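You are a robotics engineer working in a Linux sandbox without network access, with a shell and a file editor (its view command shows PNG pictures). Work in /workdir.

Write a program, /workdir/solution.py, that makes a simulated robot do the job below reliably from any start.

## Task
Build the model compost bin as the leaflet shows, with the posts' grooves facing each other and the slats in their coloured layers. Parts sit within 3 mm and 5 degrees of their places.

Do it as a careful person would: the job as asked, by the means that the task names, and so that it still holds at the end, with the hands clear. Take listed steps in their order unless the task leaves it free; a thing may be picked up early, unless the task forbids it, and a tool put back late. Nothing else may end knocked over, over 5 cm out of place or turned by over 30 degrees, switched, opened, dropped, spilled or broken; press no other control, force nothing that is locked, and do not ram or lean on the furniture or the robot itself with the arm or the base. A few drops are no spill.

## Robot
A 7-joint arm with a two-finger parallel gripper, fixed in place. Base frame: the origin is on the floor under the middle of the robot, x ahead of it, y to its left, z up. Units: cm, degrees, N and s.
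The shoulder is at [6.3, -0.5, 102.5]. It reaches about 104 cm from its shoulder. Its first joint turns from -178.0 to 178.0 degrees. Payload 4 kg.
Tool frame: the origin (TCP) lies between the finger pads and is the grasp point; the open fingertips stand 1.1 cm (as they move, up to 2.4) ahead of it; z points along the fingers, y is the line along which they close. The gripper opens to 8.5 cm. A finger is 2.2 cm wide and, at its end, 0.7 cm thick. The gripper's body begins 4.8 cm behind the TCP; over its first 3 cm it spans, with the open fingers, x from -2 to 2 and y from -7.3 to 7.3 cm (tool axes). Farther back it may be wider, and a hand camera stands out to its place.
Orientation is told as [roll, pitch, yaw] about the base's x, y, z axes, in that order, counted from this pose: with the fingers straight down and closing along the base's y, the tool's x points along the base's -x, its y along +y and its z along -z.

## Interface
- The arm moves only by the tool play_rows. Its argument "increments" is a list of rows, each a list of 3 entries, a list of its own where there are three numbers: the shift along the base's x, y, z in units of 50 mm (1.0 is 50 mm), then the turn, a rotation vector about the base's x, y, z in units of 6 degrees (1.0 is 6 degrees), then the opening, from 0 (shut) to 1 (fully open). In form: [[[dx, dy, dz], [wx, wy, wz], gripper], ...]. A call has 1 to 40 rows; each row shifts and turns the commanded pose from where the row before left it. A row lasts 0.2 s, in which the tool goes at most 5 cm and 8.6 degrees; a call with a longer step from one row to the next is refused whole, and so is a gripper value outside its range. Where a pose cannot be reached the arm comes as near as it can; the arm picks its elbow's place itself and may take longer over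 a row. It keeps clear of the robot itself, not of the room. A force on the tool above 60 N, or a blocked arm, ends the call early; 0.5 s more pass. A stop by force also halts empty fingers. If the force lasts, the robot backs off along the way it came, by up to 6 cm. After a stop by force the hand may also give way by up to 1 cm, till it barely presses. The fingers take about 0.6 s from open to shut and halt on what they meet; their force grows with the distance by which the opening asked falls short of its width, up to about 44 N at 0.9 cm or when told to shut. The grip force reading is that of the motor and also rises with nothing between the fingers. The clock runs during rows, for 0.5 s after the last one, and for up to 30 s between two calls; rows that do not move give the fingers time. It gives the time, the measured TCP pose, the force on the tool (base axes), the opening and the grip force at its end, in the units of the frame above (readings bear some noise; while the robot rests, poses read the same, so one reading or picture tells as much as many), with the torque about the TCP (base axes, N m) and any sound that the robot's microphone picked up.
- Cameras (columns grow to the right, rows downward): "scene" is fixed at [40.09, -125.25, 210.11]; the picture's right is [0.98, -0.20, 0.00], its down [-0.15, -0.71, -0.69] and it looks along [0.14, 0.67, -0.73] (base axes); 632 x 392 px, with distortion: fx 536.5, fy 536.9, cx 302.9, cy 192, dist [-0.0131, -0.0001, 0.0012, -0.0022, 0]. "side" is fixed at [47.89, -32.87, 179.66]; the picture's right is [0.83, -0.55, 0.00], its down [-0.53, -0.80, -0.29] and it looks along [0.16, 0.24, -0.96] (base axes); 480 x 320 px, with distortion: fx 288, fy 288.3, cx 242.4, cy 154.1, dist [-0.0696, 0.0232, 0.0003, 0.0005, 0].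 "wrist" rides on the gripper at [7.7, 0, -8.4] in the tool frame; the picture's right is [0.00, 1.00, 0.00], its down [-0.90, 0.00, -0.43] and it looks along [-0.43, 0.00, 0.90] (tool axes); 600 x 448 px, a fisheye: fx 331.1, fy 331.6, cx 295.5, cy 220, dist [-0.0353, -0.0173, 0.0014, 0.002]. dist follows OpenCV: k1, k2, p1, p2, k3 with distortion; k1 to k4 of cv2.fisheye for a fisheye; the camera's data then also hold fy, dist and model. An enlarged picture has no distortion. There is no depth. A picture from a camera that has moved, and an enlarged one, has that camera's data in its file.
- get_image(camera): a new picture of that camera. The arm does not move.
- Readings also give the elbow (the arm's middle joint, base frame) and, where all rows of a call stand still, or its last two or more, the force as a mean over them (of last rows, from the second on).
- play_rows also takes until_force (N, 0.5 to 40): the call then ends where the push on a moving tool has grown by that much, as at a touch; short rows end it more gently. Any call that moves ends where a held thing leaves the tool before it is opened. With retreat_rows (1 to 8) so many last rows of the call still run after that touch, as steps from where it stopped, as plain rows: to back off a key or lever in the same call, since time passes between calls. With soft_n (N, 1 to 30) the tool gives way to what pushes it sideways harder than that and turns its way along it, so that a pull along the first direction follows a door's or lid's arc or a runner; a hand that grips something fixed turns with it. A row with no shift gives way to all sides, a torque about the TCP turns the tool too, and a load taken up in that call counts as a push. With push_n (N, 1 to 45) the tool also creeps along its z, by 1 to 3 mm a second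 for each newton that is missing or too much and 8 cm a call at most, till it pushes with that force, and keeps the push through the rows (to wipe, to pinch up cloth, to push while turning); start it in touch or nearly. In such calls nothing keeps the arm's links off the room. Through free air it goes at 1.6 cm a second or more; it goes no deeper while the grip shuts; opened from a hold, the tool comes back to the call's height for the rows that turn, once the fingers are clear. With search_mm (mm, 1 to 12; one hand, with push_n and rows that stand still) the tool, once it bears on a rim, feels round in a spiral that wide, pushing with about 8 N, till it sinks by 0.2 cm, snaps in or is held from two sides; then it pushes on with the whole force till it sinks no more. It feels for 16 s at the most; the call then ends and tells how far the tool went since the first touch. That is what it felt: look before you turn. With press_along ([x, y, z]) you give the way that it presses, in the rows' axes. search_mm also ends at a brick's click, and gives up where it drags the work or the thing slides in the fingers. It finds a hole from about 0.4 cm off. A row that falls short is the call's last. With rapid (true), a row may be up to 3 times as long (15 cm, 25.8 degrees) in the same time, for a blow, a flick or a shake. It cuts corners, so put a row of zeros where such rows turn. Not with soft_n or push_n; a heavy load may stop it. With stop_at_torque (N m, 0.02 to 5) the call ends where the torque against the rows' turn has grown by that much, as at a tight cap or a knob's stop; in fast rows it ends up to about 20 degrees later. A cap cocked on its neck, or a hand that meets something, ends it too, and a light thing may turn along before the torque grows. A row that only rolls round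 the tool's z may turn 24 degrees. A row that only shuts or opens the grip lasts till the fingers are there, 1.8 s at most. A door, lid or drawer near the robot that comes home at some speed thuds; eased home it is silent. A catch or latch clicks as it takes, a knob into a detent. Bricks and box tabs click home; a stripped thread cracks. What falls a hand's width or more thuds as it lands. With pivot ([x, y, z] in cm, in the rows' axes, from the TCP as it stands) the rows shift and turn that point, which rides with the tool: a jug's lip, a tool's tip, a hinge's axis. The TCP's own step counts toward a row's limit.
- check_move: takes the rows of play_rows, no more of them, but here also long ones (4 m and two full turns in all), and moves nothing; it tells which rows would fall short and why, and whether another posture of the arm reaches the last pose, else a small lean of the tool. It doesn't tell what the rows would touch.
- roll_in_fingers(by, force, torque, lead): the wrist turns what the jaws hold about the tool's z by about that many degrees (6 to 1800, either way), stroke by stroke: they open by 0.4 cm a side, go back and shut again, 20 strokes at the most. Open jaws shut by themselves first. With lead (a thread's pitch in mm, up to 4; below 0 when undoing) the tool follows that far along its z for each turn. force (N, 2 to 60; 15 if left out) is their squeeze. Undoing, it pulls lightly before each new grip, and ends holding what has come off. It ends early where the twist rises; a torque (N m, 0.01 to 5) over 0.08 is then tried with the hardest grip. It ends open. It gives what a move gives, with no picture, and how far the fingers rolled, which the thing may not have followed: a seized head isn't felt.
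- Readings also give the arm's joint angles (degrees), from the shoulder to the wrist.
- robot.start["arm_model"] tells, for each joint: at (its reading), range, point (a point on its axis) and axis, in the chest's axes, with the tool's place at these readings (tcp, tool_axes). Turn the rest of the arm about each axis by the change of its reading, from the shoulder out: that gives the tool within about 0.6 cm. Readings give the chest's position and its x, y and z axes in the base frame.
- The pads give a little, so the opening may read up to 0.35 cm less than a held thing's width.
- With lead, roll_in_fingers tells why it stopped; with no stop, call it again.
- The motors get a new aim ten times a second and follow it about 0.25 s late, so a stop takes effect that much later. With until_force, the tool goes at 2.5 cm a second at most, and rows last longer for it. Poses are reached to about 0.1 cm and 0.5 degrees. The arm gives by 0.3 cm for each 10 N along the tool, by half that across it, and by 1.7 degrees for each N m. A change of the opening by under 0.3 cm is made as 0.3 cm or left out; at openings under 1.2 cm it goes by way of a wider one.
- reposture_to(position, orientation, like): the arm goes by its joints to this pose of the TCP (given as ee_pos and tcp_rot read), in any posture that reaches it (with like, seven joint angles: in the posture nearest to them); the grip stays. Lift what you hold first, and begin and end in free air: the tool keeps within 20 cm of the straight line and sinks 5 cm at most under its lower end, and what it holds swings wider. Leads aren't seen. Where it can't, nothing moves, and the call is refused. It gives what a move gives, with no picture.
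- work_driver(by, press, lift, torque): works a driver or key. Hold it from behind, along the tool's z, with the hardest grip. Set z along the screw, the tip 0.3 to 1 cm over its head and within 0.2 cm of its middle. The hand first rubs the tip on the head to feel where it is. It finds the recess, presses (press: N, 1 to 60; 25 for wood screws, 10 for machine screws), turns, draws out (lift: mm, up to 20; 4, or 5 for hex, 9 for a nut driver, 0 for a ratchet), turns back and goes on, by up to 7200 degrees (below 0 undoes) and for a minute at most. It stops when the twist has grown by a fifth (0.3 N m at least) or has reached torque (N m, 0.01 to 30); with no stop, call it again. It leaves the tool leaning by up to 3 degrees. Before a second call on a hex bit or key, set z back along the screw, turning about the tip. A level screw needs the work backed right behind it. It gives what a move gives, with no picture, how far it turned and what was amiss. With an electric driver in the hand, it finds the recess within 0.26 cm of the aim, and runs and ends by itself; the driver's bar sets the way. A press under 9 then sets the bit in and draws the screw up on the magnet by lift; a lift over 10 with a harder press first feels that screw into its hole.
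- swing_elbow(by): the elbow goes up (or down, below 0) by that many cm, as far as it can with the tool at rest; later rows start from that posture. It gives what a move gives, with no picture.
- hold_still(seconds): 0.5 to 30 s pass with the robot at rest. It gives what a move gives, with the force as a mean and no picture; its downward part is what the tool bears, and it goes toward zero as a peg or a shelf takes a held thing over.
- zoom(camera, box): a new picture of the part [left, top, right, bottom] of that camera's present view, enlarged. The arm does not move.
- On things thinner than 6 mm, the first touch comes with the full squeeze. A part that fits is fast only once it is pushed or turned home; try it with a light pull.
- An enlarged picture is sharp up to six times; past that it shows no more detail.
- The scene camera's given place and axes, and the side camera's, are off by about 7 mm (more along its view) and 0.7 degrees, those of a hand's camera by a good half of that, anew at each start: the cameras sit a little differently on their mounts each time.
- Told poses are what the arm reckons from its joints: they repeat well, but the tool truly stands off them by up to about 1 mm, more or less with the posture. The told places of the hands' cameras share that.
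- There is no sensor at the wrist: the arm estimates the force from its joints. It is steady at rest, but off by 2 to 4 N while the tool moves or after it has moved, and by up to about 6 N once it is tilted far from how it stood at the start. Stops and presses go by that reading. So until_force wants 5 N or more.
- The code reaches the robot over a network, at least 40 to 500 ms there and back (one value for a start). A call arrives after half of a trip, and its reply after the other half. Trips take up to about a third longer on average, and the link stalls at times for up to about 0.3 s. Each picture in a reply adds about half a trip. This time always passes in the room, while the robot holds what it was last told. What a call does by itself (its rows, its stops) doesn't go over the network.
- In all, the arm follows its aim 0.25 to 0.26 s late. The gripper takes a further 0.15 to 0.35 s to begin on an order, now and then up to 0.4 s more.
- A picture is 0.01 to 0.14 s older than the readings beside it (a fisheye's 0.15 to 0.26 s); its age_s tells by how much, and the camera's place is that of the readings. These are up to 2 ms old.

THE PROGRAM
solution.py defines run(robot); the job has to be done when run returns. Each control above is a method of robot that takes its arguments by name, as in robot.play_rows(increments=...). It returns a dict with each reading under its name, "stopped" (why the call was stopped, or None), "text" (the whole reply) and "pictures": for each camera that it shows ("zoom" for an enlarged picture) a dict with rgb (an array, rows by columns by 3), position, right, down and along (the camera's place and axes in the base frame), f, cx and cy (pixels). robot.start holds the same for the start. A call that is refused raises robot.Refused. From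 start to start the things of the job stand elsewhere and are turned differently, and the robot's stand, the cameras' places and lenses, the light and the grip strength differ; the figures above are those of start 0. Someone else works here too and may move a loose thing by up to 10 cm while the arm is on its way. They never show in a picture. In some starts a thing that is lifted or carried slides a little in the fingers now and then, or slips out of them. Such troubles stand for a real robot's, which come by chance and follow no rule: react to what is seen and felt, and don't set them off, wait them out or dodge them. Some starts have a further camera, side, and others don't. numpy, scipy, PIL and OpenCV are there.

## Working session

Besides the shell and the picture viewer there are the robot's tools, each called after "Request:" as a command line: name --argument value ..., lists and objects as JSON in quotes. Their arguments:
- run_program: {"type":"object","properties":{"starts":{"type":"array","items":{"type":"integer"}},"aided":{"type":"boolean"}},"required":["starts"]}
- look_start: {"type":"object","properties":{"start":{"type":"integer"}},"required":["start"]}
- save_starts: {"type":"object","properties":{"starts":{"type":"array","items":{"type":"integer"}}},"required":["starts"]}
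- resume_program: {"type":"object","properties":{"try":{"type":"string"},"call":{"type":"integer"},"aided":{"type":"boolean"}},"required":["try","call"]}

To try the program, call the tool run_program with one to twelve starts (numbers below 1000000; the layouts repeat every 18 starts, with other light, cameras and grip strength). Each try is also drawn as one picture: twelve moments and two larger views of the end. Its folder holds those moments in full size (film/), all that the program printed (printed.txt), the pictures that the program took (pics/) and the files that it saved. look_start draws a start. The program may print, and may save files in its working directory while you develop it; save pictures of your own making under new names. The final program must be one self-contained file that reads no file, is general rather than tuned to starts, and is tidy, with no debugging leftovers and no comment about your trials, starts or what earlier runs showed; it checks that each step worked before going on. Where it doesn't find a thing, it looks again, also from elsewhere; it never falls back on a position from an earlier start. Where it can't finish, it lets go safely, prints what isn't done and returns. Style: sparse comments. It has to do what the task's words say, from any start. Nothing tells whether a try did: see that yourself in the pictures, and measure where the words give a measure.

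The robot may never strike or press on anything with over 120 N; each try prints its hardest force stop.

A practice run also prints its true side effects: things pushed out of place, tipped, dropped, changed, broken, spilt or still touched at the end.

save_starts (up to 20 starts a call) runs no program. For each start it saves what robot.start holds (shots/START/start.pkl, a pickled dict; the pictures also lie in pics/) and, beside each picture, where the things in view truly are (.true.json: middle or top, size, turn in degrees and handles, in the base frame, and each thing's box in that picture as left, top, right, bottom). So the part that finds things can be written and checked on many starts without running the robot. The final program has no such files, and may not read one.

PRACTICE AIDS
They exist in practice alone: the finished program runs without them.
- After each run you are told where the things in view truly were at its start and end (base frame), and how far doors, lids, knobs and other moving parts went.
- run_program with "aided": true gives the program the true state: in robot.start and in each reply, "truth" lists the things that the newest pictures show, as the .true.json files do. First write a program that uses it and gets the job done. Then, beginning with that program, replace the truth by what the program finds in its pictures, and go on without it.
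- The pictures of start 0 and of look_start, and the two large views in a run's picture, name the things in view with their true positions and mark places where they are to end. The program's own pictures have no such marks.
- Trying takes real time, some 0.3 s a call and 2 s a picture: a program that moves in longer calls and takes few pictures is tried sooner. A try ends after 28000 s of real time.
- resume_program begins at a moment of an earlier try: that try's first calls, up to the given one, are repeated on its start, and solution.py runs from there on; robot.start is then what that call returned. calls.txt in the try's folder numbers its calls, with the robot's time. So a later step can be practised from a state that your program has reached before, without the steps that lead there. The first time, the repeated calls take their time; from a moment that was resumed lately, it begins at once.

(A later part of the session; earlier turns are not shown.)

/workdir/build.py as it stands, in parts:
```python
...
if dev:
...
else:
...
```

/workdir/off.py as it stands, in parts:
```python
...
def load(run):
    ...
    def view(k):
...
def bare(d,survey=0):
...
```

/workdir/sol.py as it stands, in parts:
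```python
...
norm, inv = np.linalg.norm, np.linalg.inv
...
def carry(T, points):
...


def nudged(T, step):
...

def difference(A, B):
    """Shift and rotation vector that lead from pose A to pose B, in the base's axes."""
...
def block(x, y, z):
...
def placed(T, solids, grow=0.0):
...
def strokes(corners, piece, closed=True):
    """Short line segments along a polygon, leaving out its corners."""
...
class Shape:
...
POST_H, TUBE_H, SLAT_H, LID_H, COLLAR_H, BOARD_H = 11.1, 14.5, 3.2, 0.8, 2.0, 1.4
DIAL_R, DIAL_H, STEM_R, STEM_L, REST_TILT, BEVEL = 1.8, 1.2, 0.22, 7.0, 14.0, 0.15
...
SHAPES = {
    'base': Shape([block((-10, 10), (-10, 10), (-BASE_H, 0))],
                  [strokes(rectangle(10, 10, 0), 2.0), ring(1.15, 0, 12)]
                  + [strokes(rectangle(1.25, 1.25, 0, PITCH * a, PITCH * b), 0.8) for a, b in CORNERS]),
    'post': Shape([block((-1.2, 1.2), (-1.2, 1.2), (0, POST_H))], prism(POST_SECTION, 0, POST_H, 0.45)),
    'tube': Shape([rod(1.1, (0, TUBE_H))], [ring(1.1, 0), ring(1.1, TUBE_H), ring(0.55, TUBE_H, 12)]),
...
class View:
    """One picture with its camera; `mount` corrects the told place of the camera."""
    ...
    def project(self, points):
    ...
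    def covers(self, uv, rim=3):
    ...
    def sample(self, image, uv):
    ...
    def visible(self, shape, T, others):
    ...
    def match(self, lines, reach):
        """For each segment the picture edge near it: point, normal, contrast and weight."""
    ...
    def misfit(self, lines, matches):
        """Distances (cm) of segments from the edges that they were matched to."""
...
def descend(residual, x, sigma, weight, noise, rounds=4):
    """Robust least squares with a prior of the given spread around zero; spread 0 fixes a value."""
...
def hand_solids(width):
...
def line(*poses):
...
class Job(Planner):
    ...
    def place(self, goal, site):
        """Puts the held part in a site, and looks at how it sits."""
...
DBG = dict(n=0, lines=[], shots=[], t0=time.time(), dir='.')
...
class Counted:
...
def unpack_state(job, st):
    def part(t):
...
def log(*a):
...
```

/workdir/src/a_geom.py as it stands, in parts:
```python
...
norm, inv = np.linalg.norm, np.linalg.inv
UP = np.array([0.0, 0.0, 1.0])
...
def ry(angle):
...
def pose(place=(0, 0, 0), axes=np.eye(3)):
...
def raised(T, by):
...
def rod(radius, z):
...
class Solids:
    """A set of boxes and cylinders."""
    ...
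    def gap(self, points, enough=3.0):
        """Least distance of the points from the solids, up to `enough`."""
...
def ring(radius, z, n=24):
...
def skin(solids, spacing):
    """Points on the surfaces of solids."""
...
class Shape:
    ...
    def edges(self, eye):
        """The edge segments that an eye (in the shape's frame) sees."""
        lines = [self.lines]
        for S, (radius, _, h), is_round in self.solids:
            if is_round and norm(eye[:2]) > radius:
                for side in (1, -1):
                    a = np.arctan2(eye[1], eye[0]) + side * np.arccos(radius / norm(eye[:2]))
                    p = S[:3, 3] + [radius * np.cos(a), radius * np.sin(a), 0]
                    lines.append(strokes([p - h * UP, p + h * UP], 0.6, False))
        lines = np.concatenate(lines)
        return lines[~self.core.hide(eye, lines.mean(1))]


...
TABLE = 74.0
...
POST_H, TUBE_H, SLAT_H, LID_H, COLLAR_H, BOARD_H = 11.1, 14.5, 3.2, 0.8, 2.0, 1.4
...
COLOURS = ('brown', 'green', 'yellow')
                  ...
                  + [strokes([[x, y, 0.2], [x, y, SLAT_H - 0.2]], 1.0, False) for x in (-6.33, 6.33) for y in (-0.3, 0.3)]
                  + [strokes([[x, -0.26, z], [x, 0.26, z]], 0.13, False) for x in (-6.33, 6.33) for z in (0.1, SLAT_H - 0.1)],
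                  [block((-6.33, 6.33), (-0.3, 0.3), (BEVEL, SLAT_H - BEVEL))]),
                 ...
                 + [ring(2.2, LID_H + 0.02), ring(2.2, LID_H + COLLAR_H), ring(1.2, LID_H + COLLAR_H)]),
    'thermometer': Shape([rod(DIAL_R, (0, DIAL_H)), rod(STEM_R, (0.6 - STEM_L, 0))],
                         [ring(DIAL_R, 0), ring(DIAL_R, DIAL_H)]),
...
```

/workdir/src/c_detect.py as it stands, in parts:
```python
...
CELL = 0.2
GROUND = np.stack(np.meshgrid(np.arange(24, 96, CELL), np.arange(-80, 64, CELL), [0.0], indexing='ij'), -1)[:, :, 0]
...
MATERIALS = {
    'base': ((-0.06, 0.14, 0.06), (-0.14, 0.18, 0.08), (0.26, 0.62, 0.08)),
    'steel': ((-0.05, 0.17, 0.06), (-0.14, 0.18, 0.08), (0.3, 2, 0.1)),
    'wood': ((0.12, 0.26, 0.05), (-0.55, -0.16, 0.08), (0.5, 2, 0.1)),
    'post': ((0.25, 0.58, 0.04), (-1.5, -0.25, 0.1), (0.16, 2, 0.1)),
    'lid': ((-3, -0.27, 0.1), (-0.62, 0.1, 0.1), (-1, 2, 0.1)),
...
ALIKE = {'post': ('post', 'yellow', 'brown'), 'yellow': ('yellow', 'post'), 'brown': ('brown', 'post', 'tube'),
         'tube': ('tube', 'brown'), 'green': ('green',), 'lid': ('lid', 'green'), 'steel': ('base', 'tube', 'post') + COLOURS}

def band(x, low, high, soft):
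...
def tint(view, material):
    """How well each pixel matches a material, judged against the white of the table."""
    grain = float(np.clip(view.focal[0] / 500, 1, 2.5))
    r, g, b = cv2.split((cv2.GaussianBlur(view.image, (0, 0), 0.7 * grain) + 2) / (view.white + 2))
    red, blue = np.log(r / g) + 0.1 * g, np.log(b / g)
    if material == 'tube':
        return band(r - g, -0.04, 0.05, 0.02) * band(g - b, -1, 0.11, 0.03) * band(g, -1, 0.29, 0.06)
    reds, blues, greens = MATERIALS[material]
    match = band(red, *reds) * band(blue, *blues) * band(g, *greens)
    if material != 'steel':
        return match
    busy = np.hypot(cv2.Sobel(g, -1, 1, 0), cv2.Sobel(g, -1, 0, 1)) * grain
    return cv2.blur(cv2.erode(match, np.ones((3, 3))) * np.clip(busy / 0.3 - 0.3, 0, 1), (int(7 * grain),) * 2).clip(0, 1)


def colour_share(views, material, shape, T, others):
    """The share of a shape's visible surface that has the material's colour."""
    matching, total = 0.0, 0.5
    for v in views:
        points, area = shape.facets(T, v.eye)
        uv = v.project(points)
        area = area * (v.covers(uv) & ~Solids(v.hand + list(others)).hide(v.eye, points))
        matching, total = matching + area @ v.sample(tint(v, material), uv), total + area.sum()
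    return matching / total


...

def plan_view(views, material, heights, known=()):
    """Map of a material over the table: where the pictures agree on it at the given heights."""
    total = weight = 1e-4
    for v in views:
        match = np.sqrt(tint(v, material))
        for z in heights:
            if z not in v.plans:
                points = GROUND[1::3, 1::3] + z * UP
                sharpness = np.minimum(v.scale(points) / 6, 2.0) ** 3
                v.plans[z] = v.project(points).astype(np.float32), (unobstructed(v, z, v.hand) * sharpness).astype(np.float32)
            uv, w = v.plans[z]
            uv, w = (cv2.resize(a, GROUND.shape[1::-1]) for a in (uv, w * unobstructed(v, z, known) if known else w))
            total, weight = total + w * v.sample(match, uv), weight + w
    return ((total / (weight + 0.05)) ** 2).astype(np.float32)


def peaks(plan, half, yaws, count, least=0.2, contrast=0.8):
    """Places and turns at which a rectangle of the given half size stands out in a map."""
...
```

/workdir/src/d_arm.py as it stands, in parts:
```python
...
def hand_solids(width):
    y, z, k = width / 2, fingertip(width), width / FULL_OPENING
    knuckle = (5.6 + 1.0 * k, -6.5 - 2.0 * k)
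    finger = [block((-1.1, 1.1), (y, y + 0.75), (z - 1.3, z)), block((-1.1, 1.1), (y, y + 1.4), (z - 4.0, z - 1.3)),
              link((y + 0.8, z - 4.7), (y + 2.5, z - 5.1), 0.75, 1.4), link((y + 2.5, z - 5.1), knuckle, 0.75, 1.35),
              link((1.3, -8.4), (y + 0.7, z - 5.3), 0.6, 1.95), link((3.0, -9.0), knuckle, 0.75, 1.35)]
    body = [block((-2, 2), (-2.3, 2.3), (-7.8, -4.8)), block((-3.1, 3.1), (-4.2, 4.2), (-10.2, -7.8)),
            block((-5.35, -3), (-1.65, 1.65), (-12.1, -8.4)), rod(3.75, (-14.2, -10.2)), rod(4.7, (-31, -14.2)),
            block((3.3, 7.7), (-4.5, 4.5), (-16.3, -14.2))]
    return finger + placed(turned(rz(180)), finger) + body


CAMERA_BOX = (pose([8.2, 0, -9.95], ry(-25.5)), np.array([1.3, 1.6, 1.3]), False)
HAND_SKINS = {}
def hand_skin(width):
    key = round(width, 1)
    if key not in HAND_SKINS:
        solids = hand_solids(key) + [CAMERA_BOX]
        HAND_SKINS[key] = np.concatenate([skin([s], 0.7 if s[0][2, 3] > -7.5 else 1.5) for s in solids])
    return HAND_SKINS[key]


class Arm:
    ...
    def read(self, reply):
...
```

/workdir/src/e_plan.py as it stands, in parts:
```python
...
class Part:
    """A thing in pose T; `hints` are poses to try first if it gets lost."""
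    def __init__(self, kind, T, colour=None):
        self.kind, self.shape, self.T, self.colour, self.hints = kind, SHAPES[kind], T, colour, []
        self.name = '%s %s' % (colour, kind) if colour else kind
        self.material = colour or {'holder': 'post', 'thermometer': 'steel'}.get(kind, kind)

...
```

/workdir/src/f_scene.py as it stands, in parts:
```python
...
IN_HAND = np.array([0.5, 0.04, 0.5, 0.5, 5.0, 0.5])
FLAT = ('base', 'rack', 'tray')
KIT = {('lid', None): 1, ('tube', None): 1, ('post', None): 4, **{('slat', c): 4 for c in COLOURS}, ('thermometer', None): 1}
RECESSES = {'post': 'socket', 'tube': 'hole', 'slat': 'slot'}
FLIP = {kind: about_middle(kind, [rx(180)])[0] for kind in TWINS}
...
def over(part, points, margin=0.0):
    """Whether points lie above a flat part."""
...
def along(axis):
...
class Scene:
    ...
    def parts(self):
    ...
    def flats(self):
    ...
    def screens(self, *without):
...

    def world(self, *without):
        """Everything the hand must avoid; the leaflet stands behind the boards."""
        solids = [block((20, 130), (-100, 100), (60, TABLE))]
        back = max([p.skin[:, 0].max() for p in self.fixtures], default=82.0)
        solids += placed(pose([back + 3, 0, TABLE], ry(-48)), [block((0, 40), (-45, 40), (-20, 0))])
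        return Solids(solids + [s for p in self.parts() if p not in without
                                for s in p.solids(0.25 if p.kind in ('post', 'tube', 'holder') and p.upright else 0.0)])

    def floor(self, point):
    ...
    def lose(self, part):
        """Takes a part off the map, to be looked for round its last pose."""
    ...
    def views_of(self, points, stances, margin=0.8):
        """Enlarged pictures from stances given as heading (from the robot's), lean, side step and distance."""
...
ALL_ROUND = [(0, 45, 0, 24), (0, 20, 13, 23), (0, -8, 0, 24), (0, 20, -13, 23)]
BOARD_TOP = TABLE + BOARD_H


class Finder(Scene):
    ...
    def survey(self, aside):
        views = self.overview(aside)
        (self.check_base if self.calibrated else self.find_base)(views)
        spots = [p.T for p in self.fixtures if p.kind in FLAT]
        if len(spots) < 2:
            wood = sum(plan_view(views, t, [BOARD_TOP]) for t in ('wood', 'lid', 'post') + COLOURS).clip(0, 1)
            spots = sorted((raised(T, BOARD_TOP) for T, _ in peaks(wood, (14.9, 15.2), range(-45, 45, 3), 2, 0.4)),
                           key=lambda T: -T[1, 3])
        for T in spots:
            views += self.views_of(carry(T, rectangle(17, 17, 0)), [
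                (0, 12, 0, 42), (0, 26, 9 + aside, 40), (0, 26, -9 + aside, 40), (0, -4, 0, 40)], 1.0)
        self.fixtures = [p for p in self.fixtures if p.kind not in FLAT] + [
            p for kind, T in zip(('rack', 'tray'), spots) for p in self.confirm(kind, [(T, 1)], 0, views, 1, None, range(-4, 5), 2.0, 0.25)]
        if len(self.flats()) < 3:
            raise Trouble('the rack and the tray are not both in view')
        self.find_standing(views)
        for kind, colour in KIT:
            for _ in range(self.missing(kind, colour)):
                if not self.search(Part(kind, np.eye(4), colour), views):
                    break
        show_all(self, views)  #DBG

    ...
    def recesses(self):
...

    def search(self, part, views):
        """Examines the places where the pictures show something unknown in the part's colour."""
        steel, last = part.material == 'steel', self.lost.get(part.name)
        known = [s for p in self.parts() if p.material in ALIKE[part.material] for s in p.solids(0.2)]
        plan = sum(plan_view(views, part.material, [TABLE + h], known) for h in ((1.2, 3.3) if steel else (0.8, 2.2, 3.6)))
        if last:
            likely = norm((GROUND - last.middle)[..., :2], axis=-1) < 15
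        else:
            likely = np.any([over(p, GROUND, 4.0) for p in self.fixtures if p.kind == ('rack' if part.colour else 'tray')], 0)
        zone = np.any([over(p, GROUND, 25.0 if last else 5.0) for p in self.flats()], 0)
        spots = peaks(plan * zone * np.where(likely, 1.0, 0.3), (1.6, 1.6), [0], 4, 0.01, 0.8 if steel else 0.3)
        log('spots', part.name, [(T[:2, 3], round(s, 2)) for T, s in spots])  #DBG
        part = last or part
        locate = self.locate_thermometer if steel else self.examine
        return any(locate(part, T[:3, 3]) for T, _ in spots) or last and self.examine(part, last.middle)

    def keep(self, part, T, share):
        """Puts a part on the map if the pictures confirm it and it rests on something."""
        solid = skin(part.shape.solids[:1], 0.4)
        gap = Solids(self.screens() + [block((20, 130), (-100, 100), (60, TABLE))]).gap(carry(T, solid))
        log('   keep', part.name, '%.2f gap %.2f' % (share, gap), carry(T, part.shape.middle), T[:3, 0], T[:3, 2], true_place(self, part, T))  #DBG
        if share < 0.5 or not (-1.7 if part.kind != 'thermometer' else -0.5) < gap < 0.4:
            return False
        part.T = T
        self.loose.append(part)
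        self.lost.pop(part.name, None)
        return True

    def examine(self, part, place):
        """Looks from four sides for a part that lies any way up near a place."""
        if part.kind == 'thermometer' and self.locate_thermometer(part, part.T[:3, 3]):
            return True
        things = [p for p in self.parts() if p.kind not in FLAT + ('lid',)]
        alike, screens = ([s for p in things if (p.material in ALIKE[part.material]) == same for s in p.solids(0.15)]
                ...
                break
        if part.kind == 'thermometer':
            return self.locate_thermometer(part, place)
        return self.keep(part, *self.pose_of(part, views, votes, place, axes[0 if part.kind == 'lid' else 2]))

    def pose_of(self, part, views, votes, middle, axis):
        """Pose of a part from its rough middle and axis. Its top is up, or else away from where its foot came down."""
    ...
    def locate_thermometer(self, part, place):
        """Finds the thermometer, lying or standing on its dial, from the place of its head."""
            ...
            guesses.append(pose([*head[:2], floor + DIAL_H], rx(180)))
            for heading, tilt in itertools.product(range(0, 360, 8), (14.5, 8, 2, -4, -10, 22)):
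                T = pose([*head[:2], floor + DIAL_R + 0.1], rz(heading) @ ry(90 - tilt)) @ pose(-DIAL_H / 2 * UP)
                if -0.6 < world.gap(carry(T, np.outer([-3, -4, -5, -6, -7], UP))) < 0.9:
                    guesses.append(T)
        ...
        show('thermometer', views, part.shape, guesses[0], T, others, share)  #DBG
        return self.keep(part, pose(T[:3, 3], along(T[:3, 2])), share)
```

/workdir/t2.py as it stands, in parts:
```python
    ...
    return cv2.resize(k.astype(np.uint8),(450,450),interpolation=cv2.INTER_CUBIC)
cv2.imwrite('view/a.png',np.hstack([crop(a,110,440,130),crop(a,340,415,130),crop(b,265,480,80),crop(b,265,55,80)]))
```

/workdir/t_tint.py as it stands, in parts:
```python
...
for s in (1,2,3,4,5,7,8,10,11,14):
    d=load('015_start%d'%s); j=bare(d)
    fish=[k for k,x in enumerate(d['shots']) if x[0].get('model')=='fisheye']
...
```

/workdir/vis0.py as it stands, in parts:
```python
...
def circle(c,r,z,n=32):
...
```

View /workdir/runs/016_start0/f074.jpg

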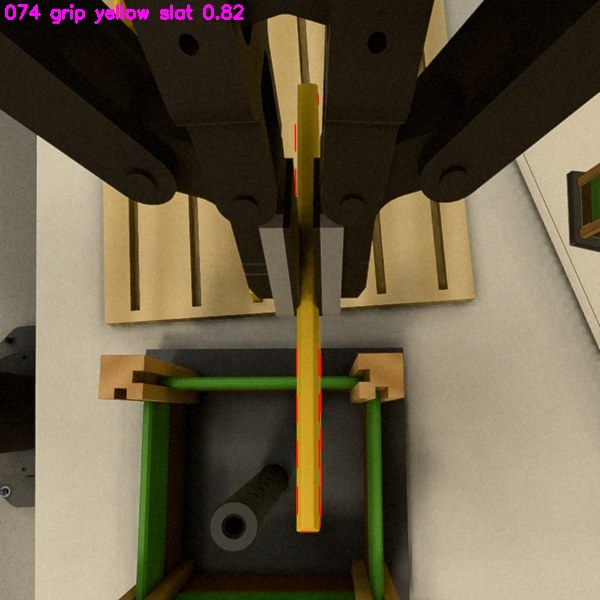

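```bash
cd /workdir && cat > t_gr2.py <<'E'
from off import *
import sys
sol.log=lambda *a:None
recs=[]
for run in ['015_start%d'%k for k in (1,10,11,14,2,4,5,7,8)]+['016_start0','016_start3']:
    d=load(run)
    for n,g in enumerate(d['grips']):
        if g['kind']!='slat' or not g['truth']: continue
        v=d['view'](g['shot'])
        shot=dict(d['shots'][g['shot']][0],rgb=v.rgb)
        recs.append(dict(g,run=run,n=n,shot=shot,mount=d['mount'],tool=v.tool,width=v.width,white=d['white']))
pickle.dump(recs,open('grips.pkl','wb'))
print(len(recs))
# centre-line strips
rows=[]
for g in recs:
    v=View(g['shot'],g['mount']); T=g['T']
    eye=carry(inv(T),v.eye)
    t=g['truth'][0]; c=np.array(t['centre']); e=T[:3,:3].T@(c-carry(T,SHAPES['slat'].middle))
    s=np.sign(eye[0])
    # strip along the top edge line, extended
    xs=np.linspace(-10,9,760)*s; ys=np.linspace(-.6,.6,24)
    P=np.stack(np.broadcast_arrays(xs[None],ys[:,None],SLAT_H-0.1),-1)
    im=v.sample(v.rgb,v.project(carry(T,P)))[:,:,::-1].copy()
    for p in ([6.33*s,0,3.1],[-6.33*s,0,3.1],[6.33*s,0,0.1]):
        p=np.array(p); q=eye+(p-eye)*(3.1-eye[2])/(p[2]-eye[2]); k=int((q[0]*s+10)/19*759)
        if p[2]>1 or abs(eye[0])>6.33: cv2.line(im,(k,0),(k,4),(0,0,255)); cv2.line(im,(k,20),(k,23),(0,0,255))
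    lab=np.zeros((24,200,3),np.uint8); cv2.putText(lab,'%s %d %.1f %.1f t%d'%(g['run'][2:].replace('_start','.'),g['n'],e[0]*s,e[2],t['tilt']),(2,16),0,0.45,(255,255,255))
    rows.append(np.hstack([lab,im]))
rows+= [rows[0]*0]*(len(rows)%2)
h=len(rows)//2
cv2.imwrite('view/a.png',np.hstack([np.vstack(rows[:h]),np.vstack(rows[h:])]))
E
python t_gr2.py
```

```text
127
```

View /workdir/view/a.png

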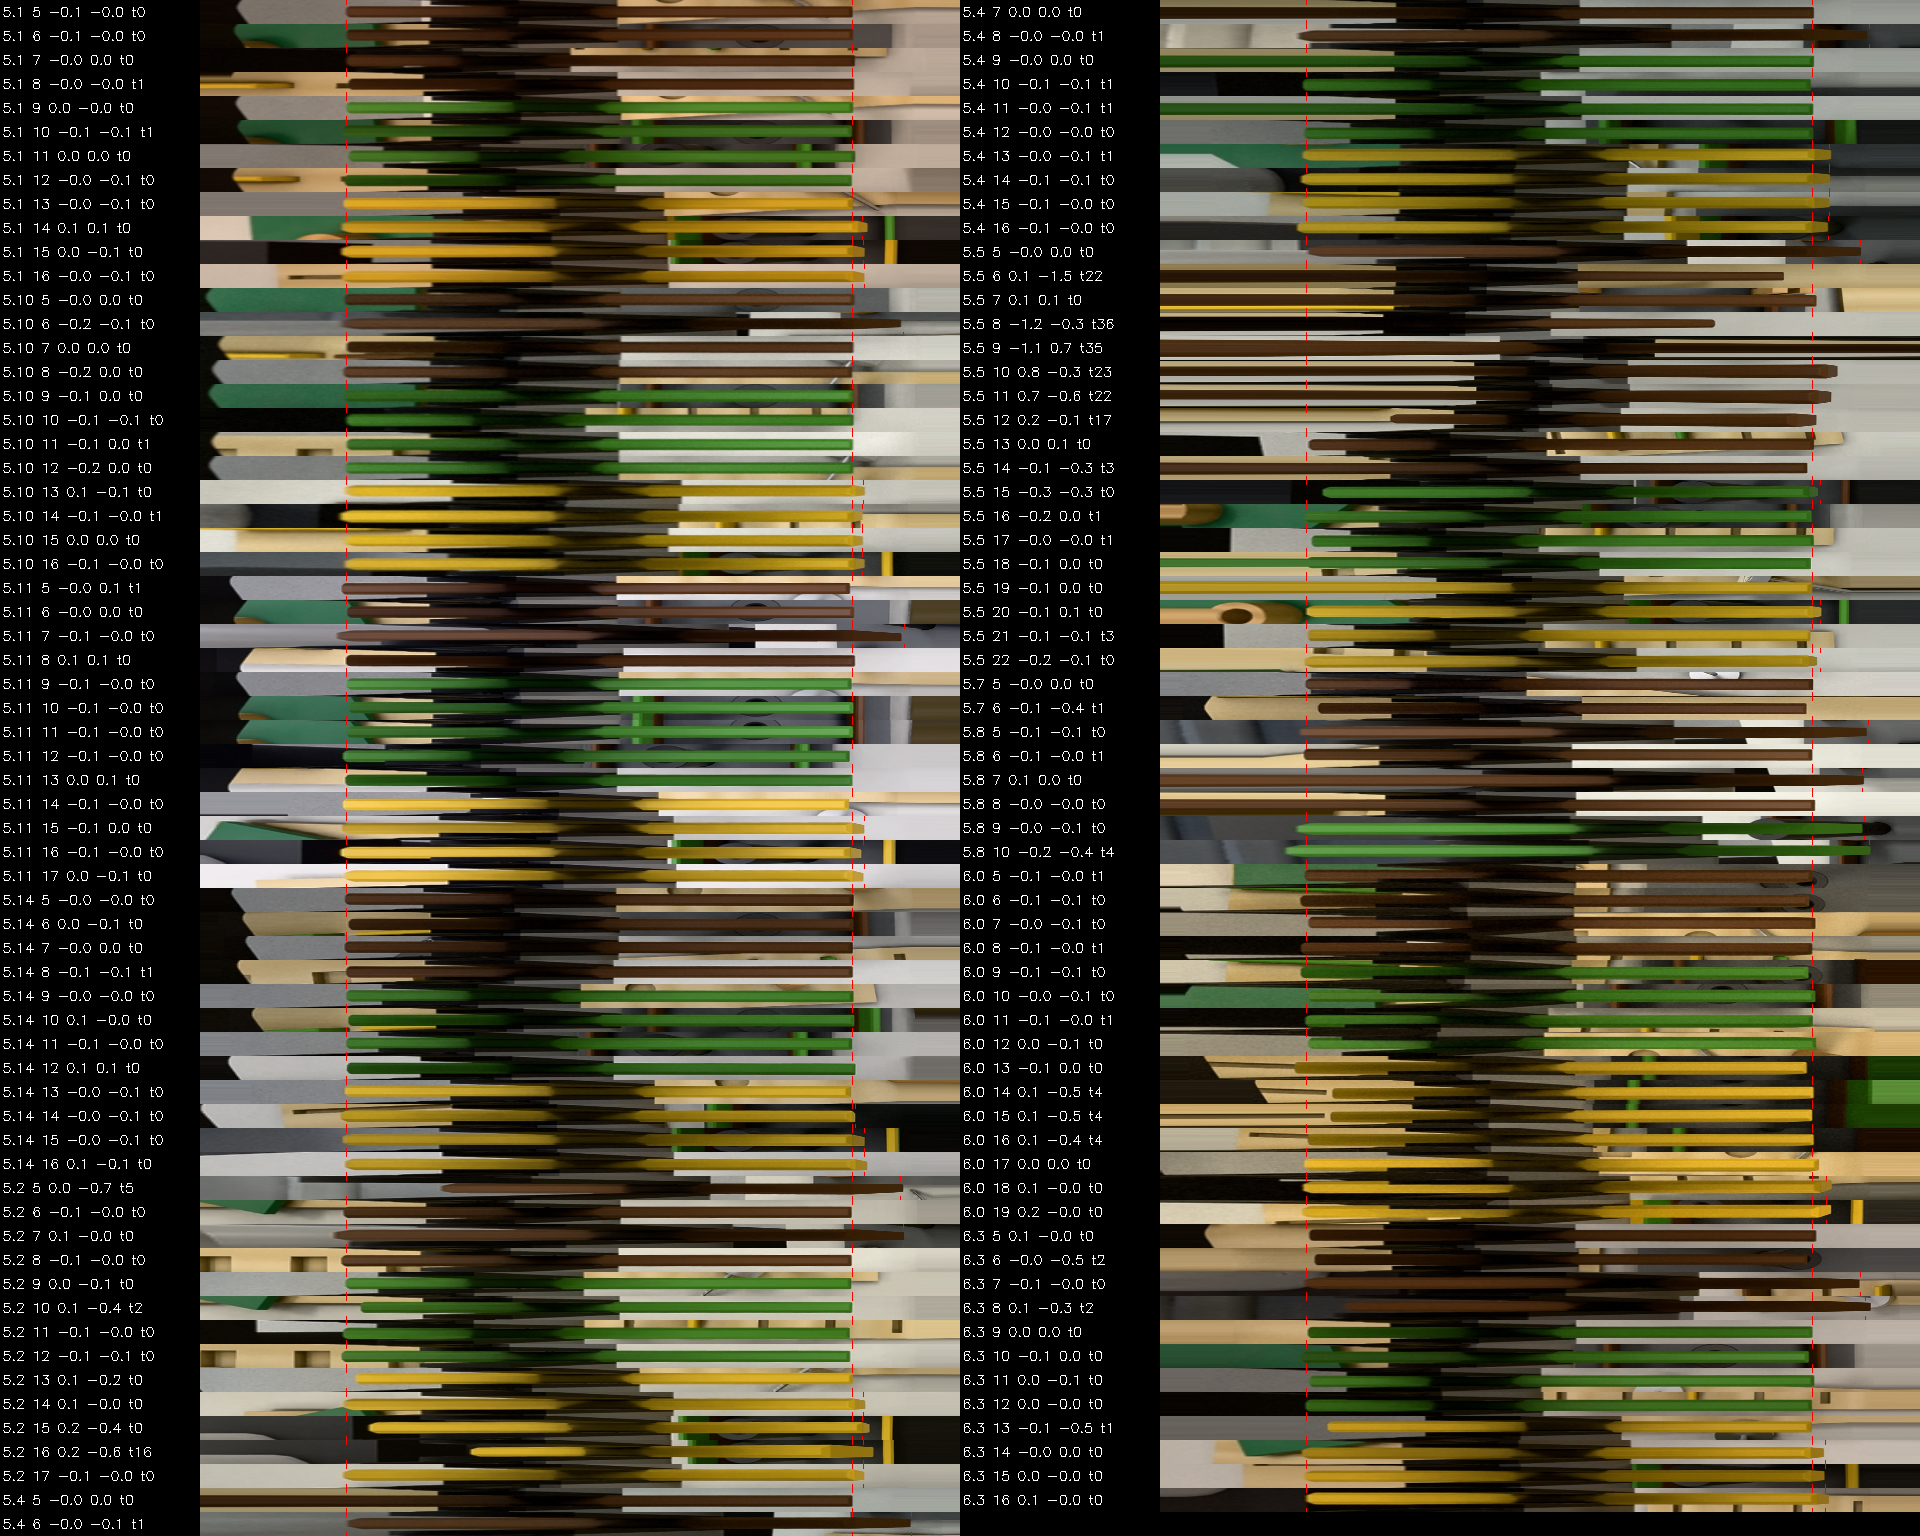

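```bash
cd /workdir && cat > t_gr3.py <<'E'
from off import *
import sys
sol.log=lambda *a:None
recs=pickle.load(open('grips.pkl','rb'))
shape=SHAPES['slat']
def seen_hand(w):
    h=hand_solids(w); return h[:12]+h[13:]
def evaluate(est,verbose=False,hand=seen_hand):
    out=[]
    for g in recs:
        if g['run']=='015_start5' and 6<=g['n']<=12 or (g['run'],g['n']) in (('016_start0',14),('016_start0',15),('016_start0',16)): continue
        v=View(g['shot'],g['mount'],placed(g['tool'],hand(g['width'])),g['white']); T=g['T']
        t=g['truth'][0]; c=np.array(t['centre'])
        S,share=est([v],shape,T,g['sigma'],g['pads'])
        s=np.sign(carry(inv(T),v.eye)[0])
        e=T[:3,:3].T@(c-carry(S,shape.middle)); e0=T[:3,:3].T@(c-carry(T,shape.middle))
        tilt=np.degrees(np.arcsin(S[2,0]))*s
        out.append((e[0]*s,e[2],abs(tilt)-t['tilt'],share))
        if verbose and (abs(e[0])>0.16 or abs(e[2])>0.2 or abs(abs(tilt)-t['tilt'])>1.5 or abs(e0[2])>0.2): print(g['run'],g['n'],'prior',e0[[0,2]]*[s,1],'err',e[[0,2]]*[s,1],'tilt %.1f true %d'%(tilt,t['tilt']),'share %.2f'%share)
    out=np.array(out); print('mean',out.mean(0),'sd',out.std(0),'max',np.abs(out).max(0),'min share',out[:,3].min())
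if __name__=='__main__':
    evaluate(lambda v,s,T,*a:(T,1))
    evaluate(fit_held,False,hand_solids)
    evaluate(fit_held,True)
E
time python t_gr3.py
```

```text
mean [-0.03 -0.06 -0.35  1.  ] sd [0.08 0.14 1.67 0.  ] max [ 0.25  0.71 15.97  1.  ] min share 1.0
mean [-0.03 -0.07  0.15  0.91] sd [0.06 0.13 1.02 0.07] max [0.17 0.55 4.61 1.  ] min share 0.6153846153846154
015_start1 14 prior [0.12 0.08] err [-0.  -0.3] tilt 2.2 true 0 share 0.94
015_start10 6 prior [-0.15 -0.05] err [0.08 0.13] tilt -1.5 true 0 share 0.89
015_start10 8 prior [-0.15  0.02] err [-0.16  0.09] tilt -1.9 true 0 share 0.96
015_start10 12 prior [-0.16  0.04] err [-0.16  0.02] tilt 0.1 true 0 share 0.96
015_start10 16 prior [-0.11 -0.  ] err [-0.17 -0.05] tilt -0.1 true 0 share 0.97
015_start11 11 prior [-0.07 -0.03] err [-0.11  0.1 ] tilt -2.1 true 0 share 0.97
015_start14 14 prior [-0.04 -0.06] err [-0.    0.16] tilt -3.7 true 0 share 0.90
015_start14 15 prior [-0.03 -0.08] err [-0.02 -0.36] tilt 2.2 true 0 share 0.92
015_start2 5 prior [ 0.02 -0.71] err [ 0.12 -0.  ] tilt 4.3 true 5 share 0.82
015_start2 10 prior [ 0.1  -0.41] err [ 0.03 -0.07] tilt -0.8 true 2 share 0.92
015_start2 13 prior [ 0.1  -0.24] err [ 0.08 -0.21] tilt 1.8 true 0 share 0.96
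015_start2 15 prior [ 0.22 -0.36] err [ 0.02 -0.55] tilt 1.7 true 0 share 0.97
015_start2 16 prior [ 0.24 -0.59] err [0.03 0.03] tilt 14.8 true 16 share 1.00
015_start5 14 prior [-0.1  -0.34] err [ 0.03 -0.3 ] tilt -0.1 true 3 share 0.94
015_start5 15 prior [-0.25 -0.31] err [-0.1  -0.16] tilt 2.7 true 0 share 1.00
015_start5 21 prior [-0.07 -0.14] err [-0.03 -0.06] tilt 0.2 true 3 share 1.00
015_start7 6 prior [-0.14 -0.44] err [-0.05 -0.01] tilt -0.6 true 1 share 0.88
015_start8 9 prior [-0.05 -0.08] err [-0.16 -0.41] tilt 1.8 true 0 share 0.88
015_start8 10 prior [-0.2  -0.42] err [ 0.01 -0.12] tilt -4.5 true 4 share 0.85
016_start0 13 prior [-0.14  0.  ] err [ 0.08 -0.24] tilt 1.6 true 0 share 0.86
016_start0 19 prior [ 0.18 -0.01] err [ 0.03 -0.43] tilt 2.5 true 0 share 0.83
016_start3 6 prior [-0.02 -0.45] err [ 0.07 -0.24] tilt 1.5 true 2 share 0.92
016_start3 8 prior [ 0.08 -0.32] err [-0.05 -0.26] tilt -0.1 true 2 share 0.64
016_start3 13 prior [-0.06 -0.49] err [-0.04 -0.43] tilt 4.7 true 1 share 0.97
mean [-0.02 -0.07  0.19  0.91] sd [0.06 0.11 0.96 0.07] max [0.17 0.55 3.73 1.  ] min share 0.6153846153846154
real	1m5.059s
user	1m3.928s
sys	0m1.312s
```

```bash
cd /workdir && cat > t_gr4.py <<'E'
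from t_gr3 import *
ends=Shape(shape.solids,[strokes([[x, -0.24, z], [x, 0.24, z]], 0.08, False) for x in (-6.33, 6.33) for z in (0.1, SLAT_H - 0.1)],[block((-6.33, 6.33), (-0.3, 0.3), (BEVEL, SLAT_H - BEVEL))])
def make(sig,reach):
    def est(views,shape,T,sigma,pads):
        S,share=fit_held(views,shape,T,sigma,pads)
        v=views[0]; lines=v.visible(ends,S,())
        m=v.match(carry(S,lines),reach)
        rest=inv(pads)@T
        x=np.r_[difference(np.eye(4),inv(pads)@S@inv(rest))]
        x=descend(lambda y:v.misfit(carry(nudged(pads,y)@rest,lines),m),x,np.array(sig),m[3],0.05,8)
        return nudged(pads,x)@rest,share
    return est
import functools
cache={}
fh=fit_held
def fit_held(views,shape,T,sigma,pads):
    k=T.tobytes()
    if k not in cache: cache[k]=fh(views,shape,T,sigma,pads)
    return cache[k]
for sig in ([.15,0,.4,0,2,0],[.1,0,.4,0,1.2,0],[.2,0,.3,0,3,0]):
    print(sig); evaluate(make(sig,0.2),sig[4]==2)
E
time python t_gr4.py
```

```text
[0.15, 0, 0.4, 0, 2, 0]
015_start1 14 prior [0.12 0.08] err [ 0.01 -0.22] tilt 1.4 true 0 share 0.94
015_start10 12 prior [-0.16  0.04] err [-0.16  0.01] tilt 0.2 true 0 share 0.96
015_start10 16 prior [-0.11 -0.  ] err [-0.16 -0.05] tilt -0.1 true 0 share 0.97
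015_start11 7 prior [-0.11 -0.04] err [-0.1  -0.24] tilt 1.5 true 0 share 0.62
015_start14 15 prior [-0.03 -0.08] err [-0.01 -0.31] tilt 1.7 true 0 share 0.92
015_start2 5 prior [ 0.02 -0.71] err [0.17 0.09] tilt 3.6 true 5 share 0.82
015_start2 7 prior [ 0.08 -0.01] err [-0.02 -0.23] tilt 0.4 true 0 share 0.81
015_start2 10 prior [ 0.1  -0.41] err [ 0.05 -0.15] tilt 0.3 true 2 share 0.92
015_start2 13 prior [ 0.1  -0.24] err [ 0.07 -0.08] tilt 0.2 true 0 share 0.96
015_start2 15 prior [ 0.22 -0.36] err [ 0.03 -0.51] tilt 1.4 true 0 share 0.97
015_start2 16 prior [ 0.24 -0.59] err [0.1  1.11] tilt 5.1 true 16 share 1.00
015_start5 14 prior [-0.1  -0.34] err [ 0.03 -0.31] tilt -0.3 true 3 share 0.94
015_start5 15 prior [-0.25 -0.31] err [-0.1  -0.13] tilt 2.2 true 0 share 1.00
015_start5 21 prior [-0.07 -0.14] err [-0.04 -0.05] tilt -0.0 true 3 share 1.00
015_start7 6 prior [-0.14 -0.44] err [-0.06 -0.08] tilt 0.1 true 1 share 0.88
015_start8 9 prior [-0.05 -0.08] err [-0.09 -0.31] tilt 1.1 true 0 share 0.88
015_start8 10 prior [-0.2  -0.42] err [-0.25 -0.55] tilt -1.2 true 4 share 0.85
016_start0 19 prior [ 0.18 -0.01] err [ 0.05 -0.35] tilt 1.9 true 0 share 0.83
016_start3 6 prior [-0.02 -0.45] err [ 0.05 -0.16] tilt 0.2 true 2 share 0.92
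016_start3 8 prior [ 0.08 -0.32] err [-0.   -0.16] tilt 0.0 true 2 share 0.64
016_start3 13 prior [-0.06 -0.49] err [-0.1  -0.24] tilt 2.1 true 1 share 0.97
mean [-0.03 -0.06 -0.04  0.91] sd [0.06 0.15 1.29 0.07] max [ 0.25  1.11 10.89  1.  ] min share 0.6153846153846154
[0.1, 0, 0.4, 0, 1.2, 0]
mean [-0.03 -0.05 -0.19  0.91] sd [0.07 0.17 1.47 0.07] max [ 0.3   1.37 13.65  1.  ] min share 0.6153846153846154
[0.2, 0, 0.3, 0, 3, 0]
mean [-0.03 -0.07  0.18  0.91] sd [0.06 0.1  0.83 0.07] max [0.21 0.52 2.94 1.  ] min share 0.6153846153846154
real	0m36.123s
user	0m35.438s
sys	0m0.860s
```

```bash
cd /workdir && cat > t_gr4.py <<'E'
import t_gr3
from t_gr3 import *
def slat(xe,ze,yw,piece,bev,w=0.3):
    return Shape([block((-6.35, 6.35), (-0.3, 0.3), (0, SLAT_H))],
                  [strokes([[-6.3, y, z], [6.3, y, z]], 1.2, False) for y in (-w, w) for z in (bev, SLAT_H - bev)]
                  + [strokes([[x, y, 0.2], [x, y, SLAT_H - 0.2]], 1.0, False) for x in (-xe, xe) for y in (-w, w)]
                  + [strokes([[x, -yw, z], [x, yw, z]], piece, False) for x in (-xe, xe) for z in (ze, SLAT_H - ze)],
                  [block((-xe, xe), (-w, w), (bev, SLAT_H - bev))])
for a in eval(sys.argv[1]):
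    t_gr3.shape=slat(*a); print(a); evaluate(fit_held)
E
(python t_gr4.py "[(6.35,0,.2,.1,.15),(6.33,0.03,.2,.1,.1),(6.33,0.03,.2,.1,.1,.31)]" > /tmp/o1 &  python t_gr4.py "[(6.3,0.03,.2,.1,.15),(6.33,0.05,.22,.11,.15,.31),(6.35,0.05,.2,.1,.05)]" > /tmp/o2; wait); cat /tmp/o1 /tmp/o2
```

```text
(6.35, 0, 0.2, 0.1, 0.15)
mean [0.   0.04 0.3  0.91] sd [0.07 0.11 0.86 0.07] max [0.26 0.46 3.13 1.  ] min share 0.6153846153846154
(6.33, 0.03, 0.2, 0.1, 0.1)
mean [-0.02 -0.    0.22  0.91] sd [0.07 0.1  0.87 0.07] max [0.21 0.46 4.2  1.  ] min share 0.6153846153846154
(6.33, 0.03, 0.2, 0.1, 0.1, 0.31)
mean [-0.02  0.02  0.48  0.93] sd [0.07 0.13 1.4  0.07] max [0.23 0.53 7.73 1.  ] min share 0.7352941176470589
(6.3, 0.03, 0.2, 0.1, 0.15)
mean [-0.04 -0.04  0.18  0.91] sd [0.07 0.1  0.88 0.07] max [0.22 0.47 2.95 1.  ] min share 0.6153846153846154
(6.33, 0.05, 0.22, 0.11, 0.15, 0.31)
mean [-0.02  0.01  0.43  0.93] sd [0.07 0.12 1.26 0.07] max [0.25 0.42 5.55 1.  ] min share 0.7105263157894737
(6.35, 0.05, 0.2, 0.1, 0.05)
mean [-0.    0.01  0.3   0.92] sd [0.07 0.11 1.07 0.07] max [0.23 0.46 4.58 1.  ] min share 0.6176470588235294
```

```bash
cd /workdir && python - <<'E'
import re
def sub(f,a,b,n=1):
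    s=open(f).read(); assert s.count(a)>=1,(f,a); open(f,'w').write(s.replace(a,b) if n==0 else s.replace(a,b,n))
open('ed.py','w').write('''def sub(f,a,b):
    f='/workdir/src/'+f; s=open(f).read(); assert s.count(a)==1,(f,s.count(a),a); open(f,'w').write(s.replace(a,b))
def cut(f,a,b,new):
    """replace from the start of a up to (not including) b"""
    f='/workdir/src/'+f; s=open(f).read(); assert s.count(a)==1,(f,s.count(a),a); i=s.index(a); k=s.index(b,i+1) if b else len(s); open(f,'w').write(s[:i]+new+s[k:])
''')
E
python - <<'E'
from ed import *
sub('a_geom.py',"strokes([[x, -0.26, z], [x, 0.26, z]], 0.13, False) for x in (-6.33, 6.33) for z in (0.1, SLAT_H - 0.1)","strokes([[x, -0.22, z], [x, 0.22, z]], 0.11, False) for x in (-6.33, 6.33) for z in (0.04, SLAT_H - 0.04)")
sub('a_geom.py',"lines.append(strokes([p - h * UP, p + h * UP], 0.6, False))","lines.append(strokes([p - h * UP, p + h * UP], min(h, 1.1), False))")
sub('d_arm.py',"body = [block((-2, 2), (-2.3, 2.3), (-7.8, -4.8)), block((-3.1, 3.1), (-4.2, 4.2), (-10.2, -7.8)),\n            block((-5.35, -3), (-1.65, 1.65), (-12.1, -8.4)), rod(3.75, (-14.2, -10.2)), rod(4.7, (-31, -14.2)),\n            block((3.3, 7.7), (-4.5, 4.5), (-16.3, -14.2))]",
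 "body = [block((-3.1, 3.1), (-4.2, 4.2), (-10.2, -7.8)), block((-5.35, -3), (-1.65, 1.65), (-12.1, -8.4)),\n            rod(3.75, (-14.2, -10.2)), rod(4.7, (-31, -14.2)), block((3.3, 7.7), (-4.5, 4.5), (-16.3, -14.2))]")
sub('d_arm.py',"CAMERA_BOX = (pose([8.2, 0, -9.95], ry(-25.5)), np.array([1.3, 1.6, 1.3]), False)","# The camera itself, and the space between the knuckles that it sees through.\nSEE_THROUGH = [(pose([8.2, 0, -9.95], ry(-25.5)), np.array([1.3, 1.6, 1.3]), False), block((-2, 2), (-2.3, 2.3), (-7.8, -4.8))]")
sub('d_arm.py',"hand_solids(key) + [CAMERA_BOX]","hand_solids(key) + SEE_THROUGH")
sub('c_detect.py',"    'steel': ((-0.05, 0.17, 0.06), (-0.14, 0.18, 0.08), (0.3, 2, 0.1)),\n","")
sub('c_detect.py',"'lid': ('lid', 'green'), 'steel': ('base', 'tube', 'post') + COLOURS}","'lid': ('lid', 'green')}")
cut('c_detect.py',"    reds, blues, greens = MATERIALS[material]","def colour_share",'''    reds, blues, greens = MATERIALS[material]
    return band(red, *reds) * band(blue, *blues) * band(g, *greens)


def strange_edges(view, outlines):
    """How dense round each pixel the sharp edges are that the known outlines do not account for."""
    def slope(blur):
        smooth = cv2.GaussianBlur(np.log(view.image + 40), (0, 0), blur)
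        return np.hypot(cv2.Sobel(smooth, -1, 1, 0), cv2.Sobel(smooth, -1, 0, 1)).max(2)

    cm, grain = view.focal[0] / (view.eye[2] - TABLE), view.focal[0] / 600
    unknown, uv = np.ones(view.size[::-1], np.float32), view.project(outlines)
    cv2.polylines(unknown, uv[view.covers(uv, -200).all(1)].astype(np.int32), False, 0, int(0.6 * cm))
    sharp = np.clip((slope(grain) - 1.3 * slope(3 * grain)) / 0.08 - 0.4, 0, 1) * unknown
    return cv2.GaussianBlur(sharp, (0, 0), 0.4 * cm)


''')
sub('c_detect.py','''def plan_view(views, material, heights, known=()):
    """Map of a material over the table: where the pictures agree on it at the given heights."""
    total = weight = 1e-4
    for v in views:
        match = np.sqrt(tint(v, material))
''','''def plan_view(views, cue, heights, known=()):
    """Map over the table of where the pictures agree at the given heights on a material, or on another cue."""
    total = weight = 1e-4
    for v in views:
        match = np.sqrt(cue(v) if callable(cue) else tint(v, cue))
''')
cut('f_scene.py',"    def search(self, part, views):","    def keep(self",'''    def spots(self, part, plan, count, contrast):
        """The places that stand out in a map, with those first where the part is likely to be."""
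        if part.name in self.lost:
            likely = norm((GROUND - part.middle)[..., :2], axis=-1) < 15
        else:
            likely = np.any([over(p, GROUND, 4.0) for p in self.fixtures if p.kind == ('rack' if part.colour else 'tray')], 0)
        zone = np.any([over(p, GROUND, 25.0 if part.name in self.lost else 5.0) for p in self.flats()], 0)
        found = peaks(plan * zone * (GROUND[..., 0] < self.back()) * np.where(likely, 1.0, 0.3), (1.6, 1.6), [0], count, 0.01, contrast)
        log('spots', part.name, [(T[:2, 3], round(s, 3)) for T, s in found])  #DBG
        return [T[:3, 3] for T, _ in found]

    def search(self, part, views):
        """Examines the places where the pictures show something unknown in the part's colour."""
        if part.kind == 'thermometer':
            return self.search_thermometer(part, views, 5)
        known = [s for p in self.parts() if p.material in ALIKE[part.material] for s in p.solids(0.2)]
        plan = sum(plan_view(views, part.material, [TABLE + h], known) for h in (0.8, 2.2, 3.6))
        places = self.spots(part, plan, 4, 0.3) + [part.middle] * (part.name in self.lost)
        return any(self.examine(part, place) for place in places)

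    def search_thermometer(self, part, views, count):
        """Steel has no colour of its own: it shows by edges that no known thing accounts for."""
        plates = [p for p in self.parts() if p.kind in FLAT + ('lid',)]
        outlines = np.concatenate([carry(raised(p.T, -depth), p.shape.lines) for p in plates + self.recesses()
                                   for depth in (0, 0.5, 1, 1.4, 2.2)[:5 if p is self.base else 1 if p.kind == 'lid' else 4]])
        known = [s for p in self.parts() if p not in plates for s in p.solids(0.3)]
        cues = {v: strange_edges(v, outlines) for v in views if v.fisheye is None}
        plan = np.max([plan_view(cues, cues.get, [TABLE + h], known) for h in (1.2, 2.6, 4.0)], 0)
        if ('lid',) in self.built:
            lid = self.built['lid',]
            plan = np.where(over(lid, GROUND), plan_view(cues, cues.get, [lid.T[2, 3] + 2.4]), plan)
        return any(self.locate_thermometer(part, place) for place in self.spots(part, plan, count, 0.3))

''')
sub('f_scene.py',"""                if not self.search(Part(kind, np.eye(4), colour), views):""","""                part = Part(kind, np.eye(4), colour)
                if not self.search(self.lost.get(part.name, part), views):""")
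sub('f_scene.py',"""        if part.kind == 'thermometer' and self.locate_thermometer(part, part.T[:3, 3]):
            return True
""","""        if part.kind == 'thermometer':
            around = np.array([*place[:2], self.floor(place)]) + ring(14, 0, 8)[:, 0]
            return (self.locate_thermometer(part, part.T[:3, 3])
                    or self.search_thermometer(part, self.views_of(around, WIDE_ROUND, 0), 2))
""")
sub('f_scene.py',"""        if part.kind == 'thermometer':
            return self.locate_thermometer(part, place)
        return self.keep""","        return self.keep")
sub('f_scene.py',"BOARD_TOP = TABLE + BOARD_H\n","WIDE_ROUND = [(0, 12, 0, 36), (0, 26, 12, 34), (0, 26, -12, 34), (0, -4, 0, 34)]\nBOARD_TOP = TABLE + BOARD_H\n")
sub('f_scene.py','''    def world(self, *without):
        """Everything the hand must avoid; the leaflet stands behind the boards."""
        solids = [block((20, 130), (-100, 100), (60, TABLE))]
        back = max([p.skin[:, 0].max() for p in self.fixtures], default=82.0)
        solids += placed(pose([back + 3, 0, TABLE], ry(-48)), [block((0, 40), (-45, 40), (-20, 0))])
''','''    def back(self):
        """Where the leaflet may begin, behind the boards."""
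        return max([p.skin[:, 0].max() for p in self.fixtures], default=82.0) + 3

    def world(self, *without):
        """Everything the hand must avoid."""
        solids = [TABLE_TOP] + placed(pose([self.back(), 0, TABLE], ry(-48)), [block((0, 40), (-45, 40), (-20, 0))])
''')
sub('f_scene.py',"Solids(self.screens() + [block((20, 130), (-100, 100), (60, TABLE))])","Solids(self.screens() + [TABLE_TOP])")
sub('f_scene.py',"FLAT = ('base', 'rack', 'tray')\n","FLAT = ('base', 'rack', 'tray')\nTABLE_TOP = block((20, 130), (-100, 100), (60, TABLE))\n")
sub('f_scene.py',"(14.5, 8, 2, -4, -10, 22)","(14.5, 7, 0, -7, -13, 22)")
sub('f_scene.py',"if -0.6 < world.gap(carry(T, np.outer([-3, -4, -5, -6, -7], UP))) < 0.9:","if -0.6 < world.gap(carry(T, np.outer([-3, -4, -5, -6, -7], UP))) < (0.9 if tilt else 9):")
sub('f_scene.py',"        return self.keep(part, pose(T[:3, 3], along(T[:3, 2])), share)","        return norm(T[:3, 3] - head) < 5 and self.keep(part, pose(T[:3, 3], along(T[:3, 2])), share)")
sub('e_plan.py',"colour or {'holder': 'post', 'thermometer': 'steel'}.get(kind, kind)","colour or ('post' if kind == 'holder' else kind)")
E
cat > t_th2.py <<'E'
from off import *
import sys
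sol.log=lambda *a:None; sol.show=lambda *a,**k:None
ims=[]
def go(j,views,truth,tag,part=None):
    spots=[]
    j.locate_thermometer=lambda part,place: spots.append(place)
    got={}
    def sp(part,plan,count,contrast):
        got['plan']=plan
        sol.log=lambda *a:got.update(l=a[2])
        return Job.spots(j,part,plan,count,contrast)
    j.spots=sp
    t=time.time(); j.search_thermometer(part or Part('thermometer',np.eye(4)),views,5)
    print(tag,'%.0fs'%(time.time()-t),[(round(float(norm(s-truth[:2])),1),v) for s,v in got['l']])
    p=got['plan'][:,:400]; im=cv2.cvtColor(np.clip(p*1200,0,255).astype(np.uint8),cv2.COLOR_GRAY2BGR)
    cv2.circle(im,(int((truth[1]+80)/CELL),int((truth[0]-24)/CELL)),16,(0,0,255)); cv2.putText(im,tag,(3,14),0,0.5,(0,255,255)); ims.append(im)
for run in ['015_start%d'%k for k in (1,10,11,14,2,4,5,7,8)]+['016_start0','016_start3']:
    d=load(run); j=bare(d)
    th=[p for p in j.loose if p.kind=='thermometer']
    if not th: print(run,'no th'); continue
    j.loose.remove(th[0])
    k0=[k for k in range(len(d['shots'])) if d['shots'][k][0].get('model')!='fisheye' and d['shots'][k][0]['f']<900]
    first=next(k for k in range(4,60) if all(i in k0 for i in range(k,k+8)) and abs(d['shots'][k][1][1,3]-j.fixtures[0].T[1,3])<14 and d['shots'][k][1][2,3]>100)
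    go(j,[d['view'](k) for k in range(first,first+8)],carry(th[0].T,[0,0,.6]),run)
st=d['states'][max(k for k in d['states'] if k<=559)]
unpack_state(j,st); th=j.loose[0]; j.lose(th)
truth=np.array([56.5,-24.2,0])
go(j,[d['view'](k) for k in range(119,123)],truth,'examine',th)
go(j,[d['view'](k) for k in range(126,137)],truth,'survey',th)
ims+=[ims[0]*0]*(-len(ims)%5)
cv2.imwrite('view/a.png',np.vstack([np.hstack(ims[k:k+5]) for k in range(0,len(ims),5)]))
E
python build.py --lib && python t_th2.py
```

```text
2066 lines
015_start1 2s [(0.2, 0.339), (4.7, 0.163), (34.1, 0.084), (27.3, 0.069), (31.5, 0.064)]
015_start10 2s [(28.9, 0.303), (0.9, 0.269), (5.8, 0.26), (25.3, 0.249), (17.3, 0.247)]
015_start11 2s [(0.9, 0.221), (15.3, 0.168), (33.7, 0.082), (13.5, 0.068), (25.4, 0.066)]
015_start14 2s [(0.2, 0.327), (5.1, 0.301), (19.0, 0.156), (8.1, 0.128), (10.3, 0.118)]
015_start2 2s [(0.6, 0.378), (4.0, 0.253), (23.0, 0.197), (22.8, 0.139), (22.7, 0.122)]
015_start4 2s [(0.5, 0.35), (28.4, 0.219), (14.3, 0.209), (15.6, 0.2), (4.6, 0.197)]
015_start5 2s [(0.6, 0.314), (22.2, 0.154), (22.1, 0.122), (23.6, 0.118), (22.3, 0.114)]
015_start7 2s [(15.3, 0.264), (27.0, 0.257), (1.2, 0.256), (17.6, 0.256), (23.5, 0.24)]
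015_start8 2s [(0.3, 0.303), (4.7, 0.281), (24.3, 0.071), (36.8, 0.07), (24.3, 0.065)]
016_start0 2s [(18.5, 0.378), (0.2, 0.37), (9.8, 0.35), (6.1, 0.349), (6.5, 0.337)]
016_start3 2s [(0.2, 0.322), (4.3, 0.288), (21.9, 0.107), (32.5, 0.094), (21.7, 0.082)]
examine 1s [(2.8, 0.174), (8.4, 0.089), (34.6, 0.069), (2.6, 0.046), (6.2, 0.036)]
survey 3s [(2.2, 0.186), (42.9, 0.105), (22.6, 0.104), (48.9, 0.102), (29.8, 0.101)]
```

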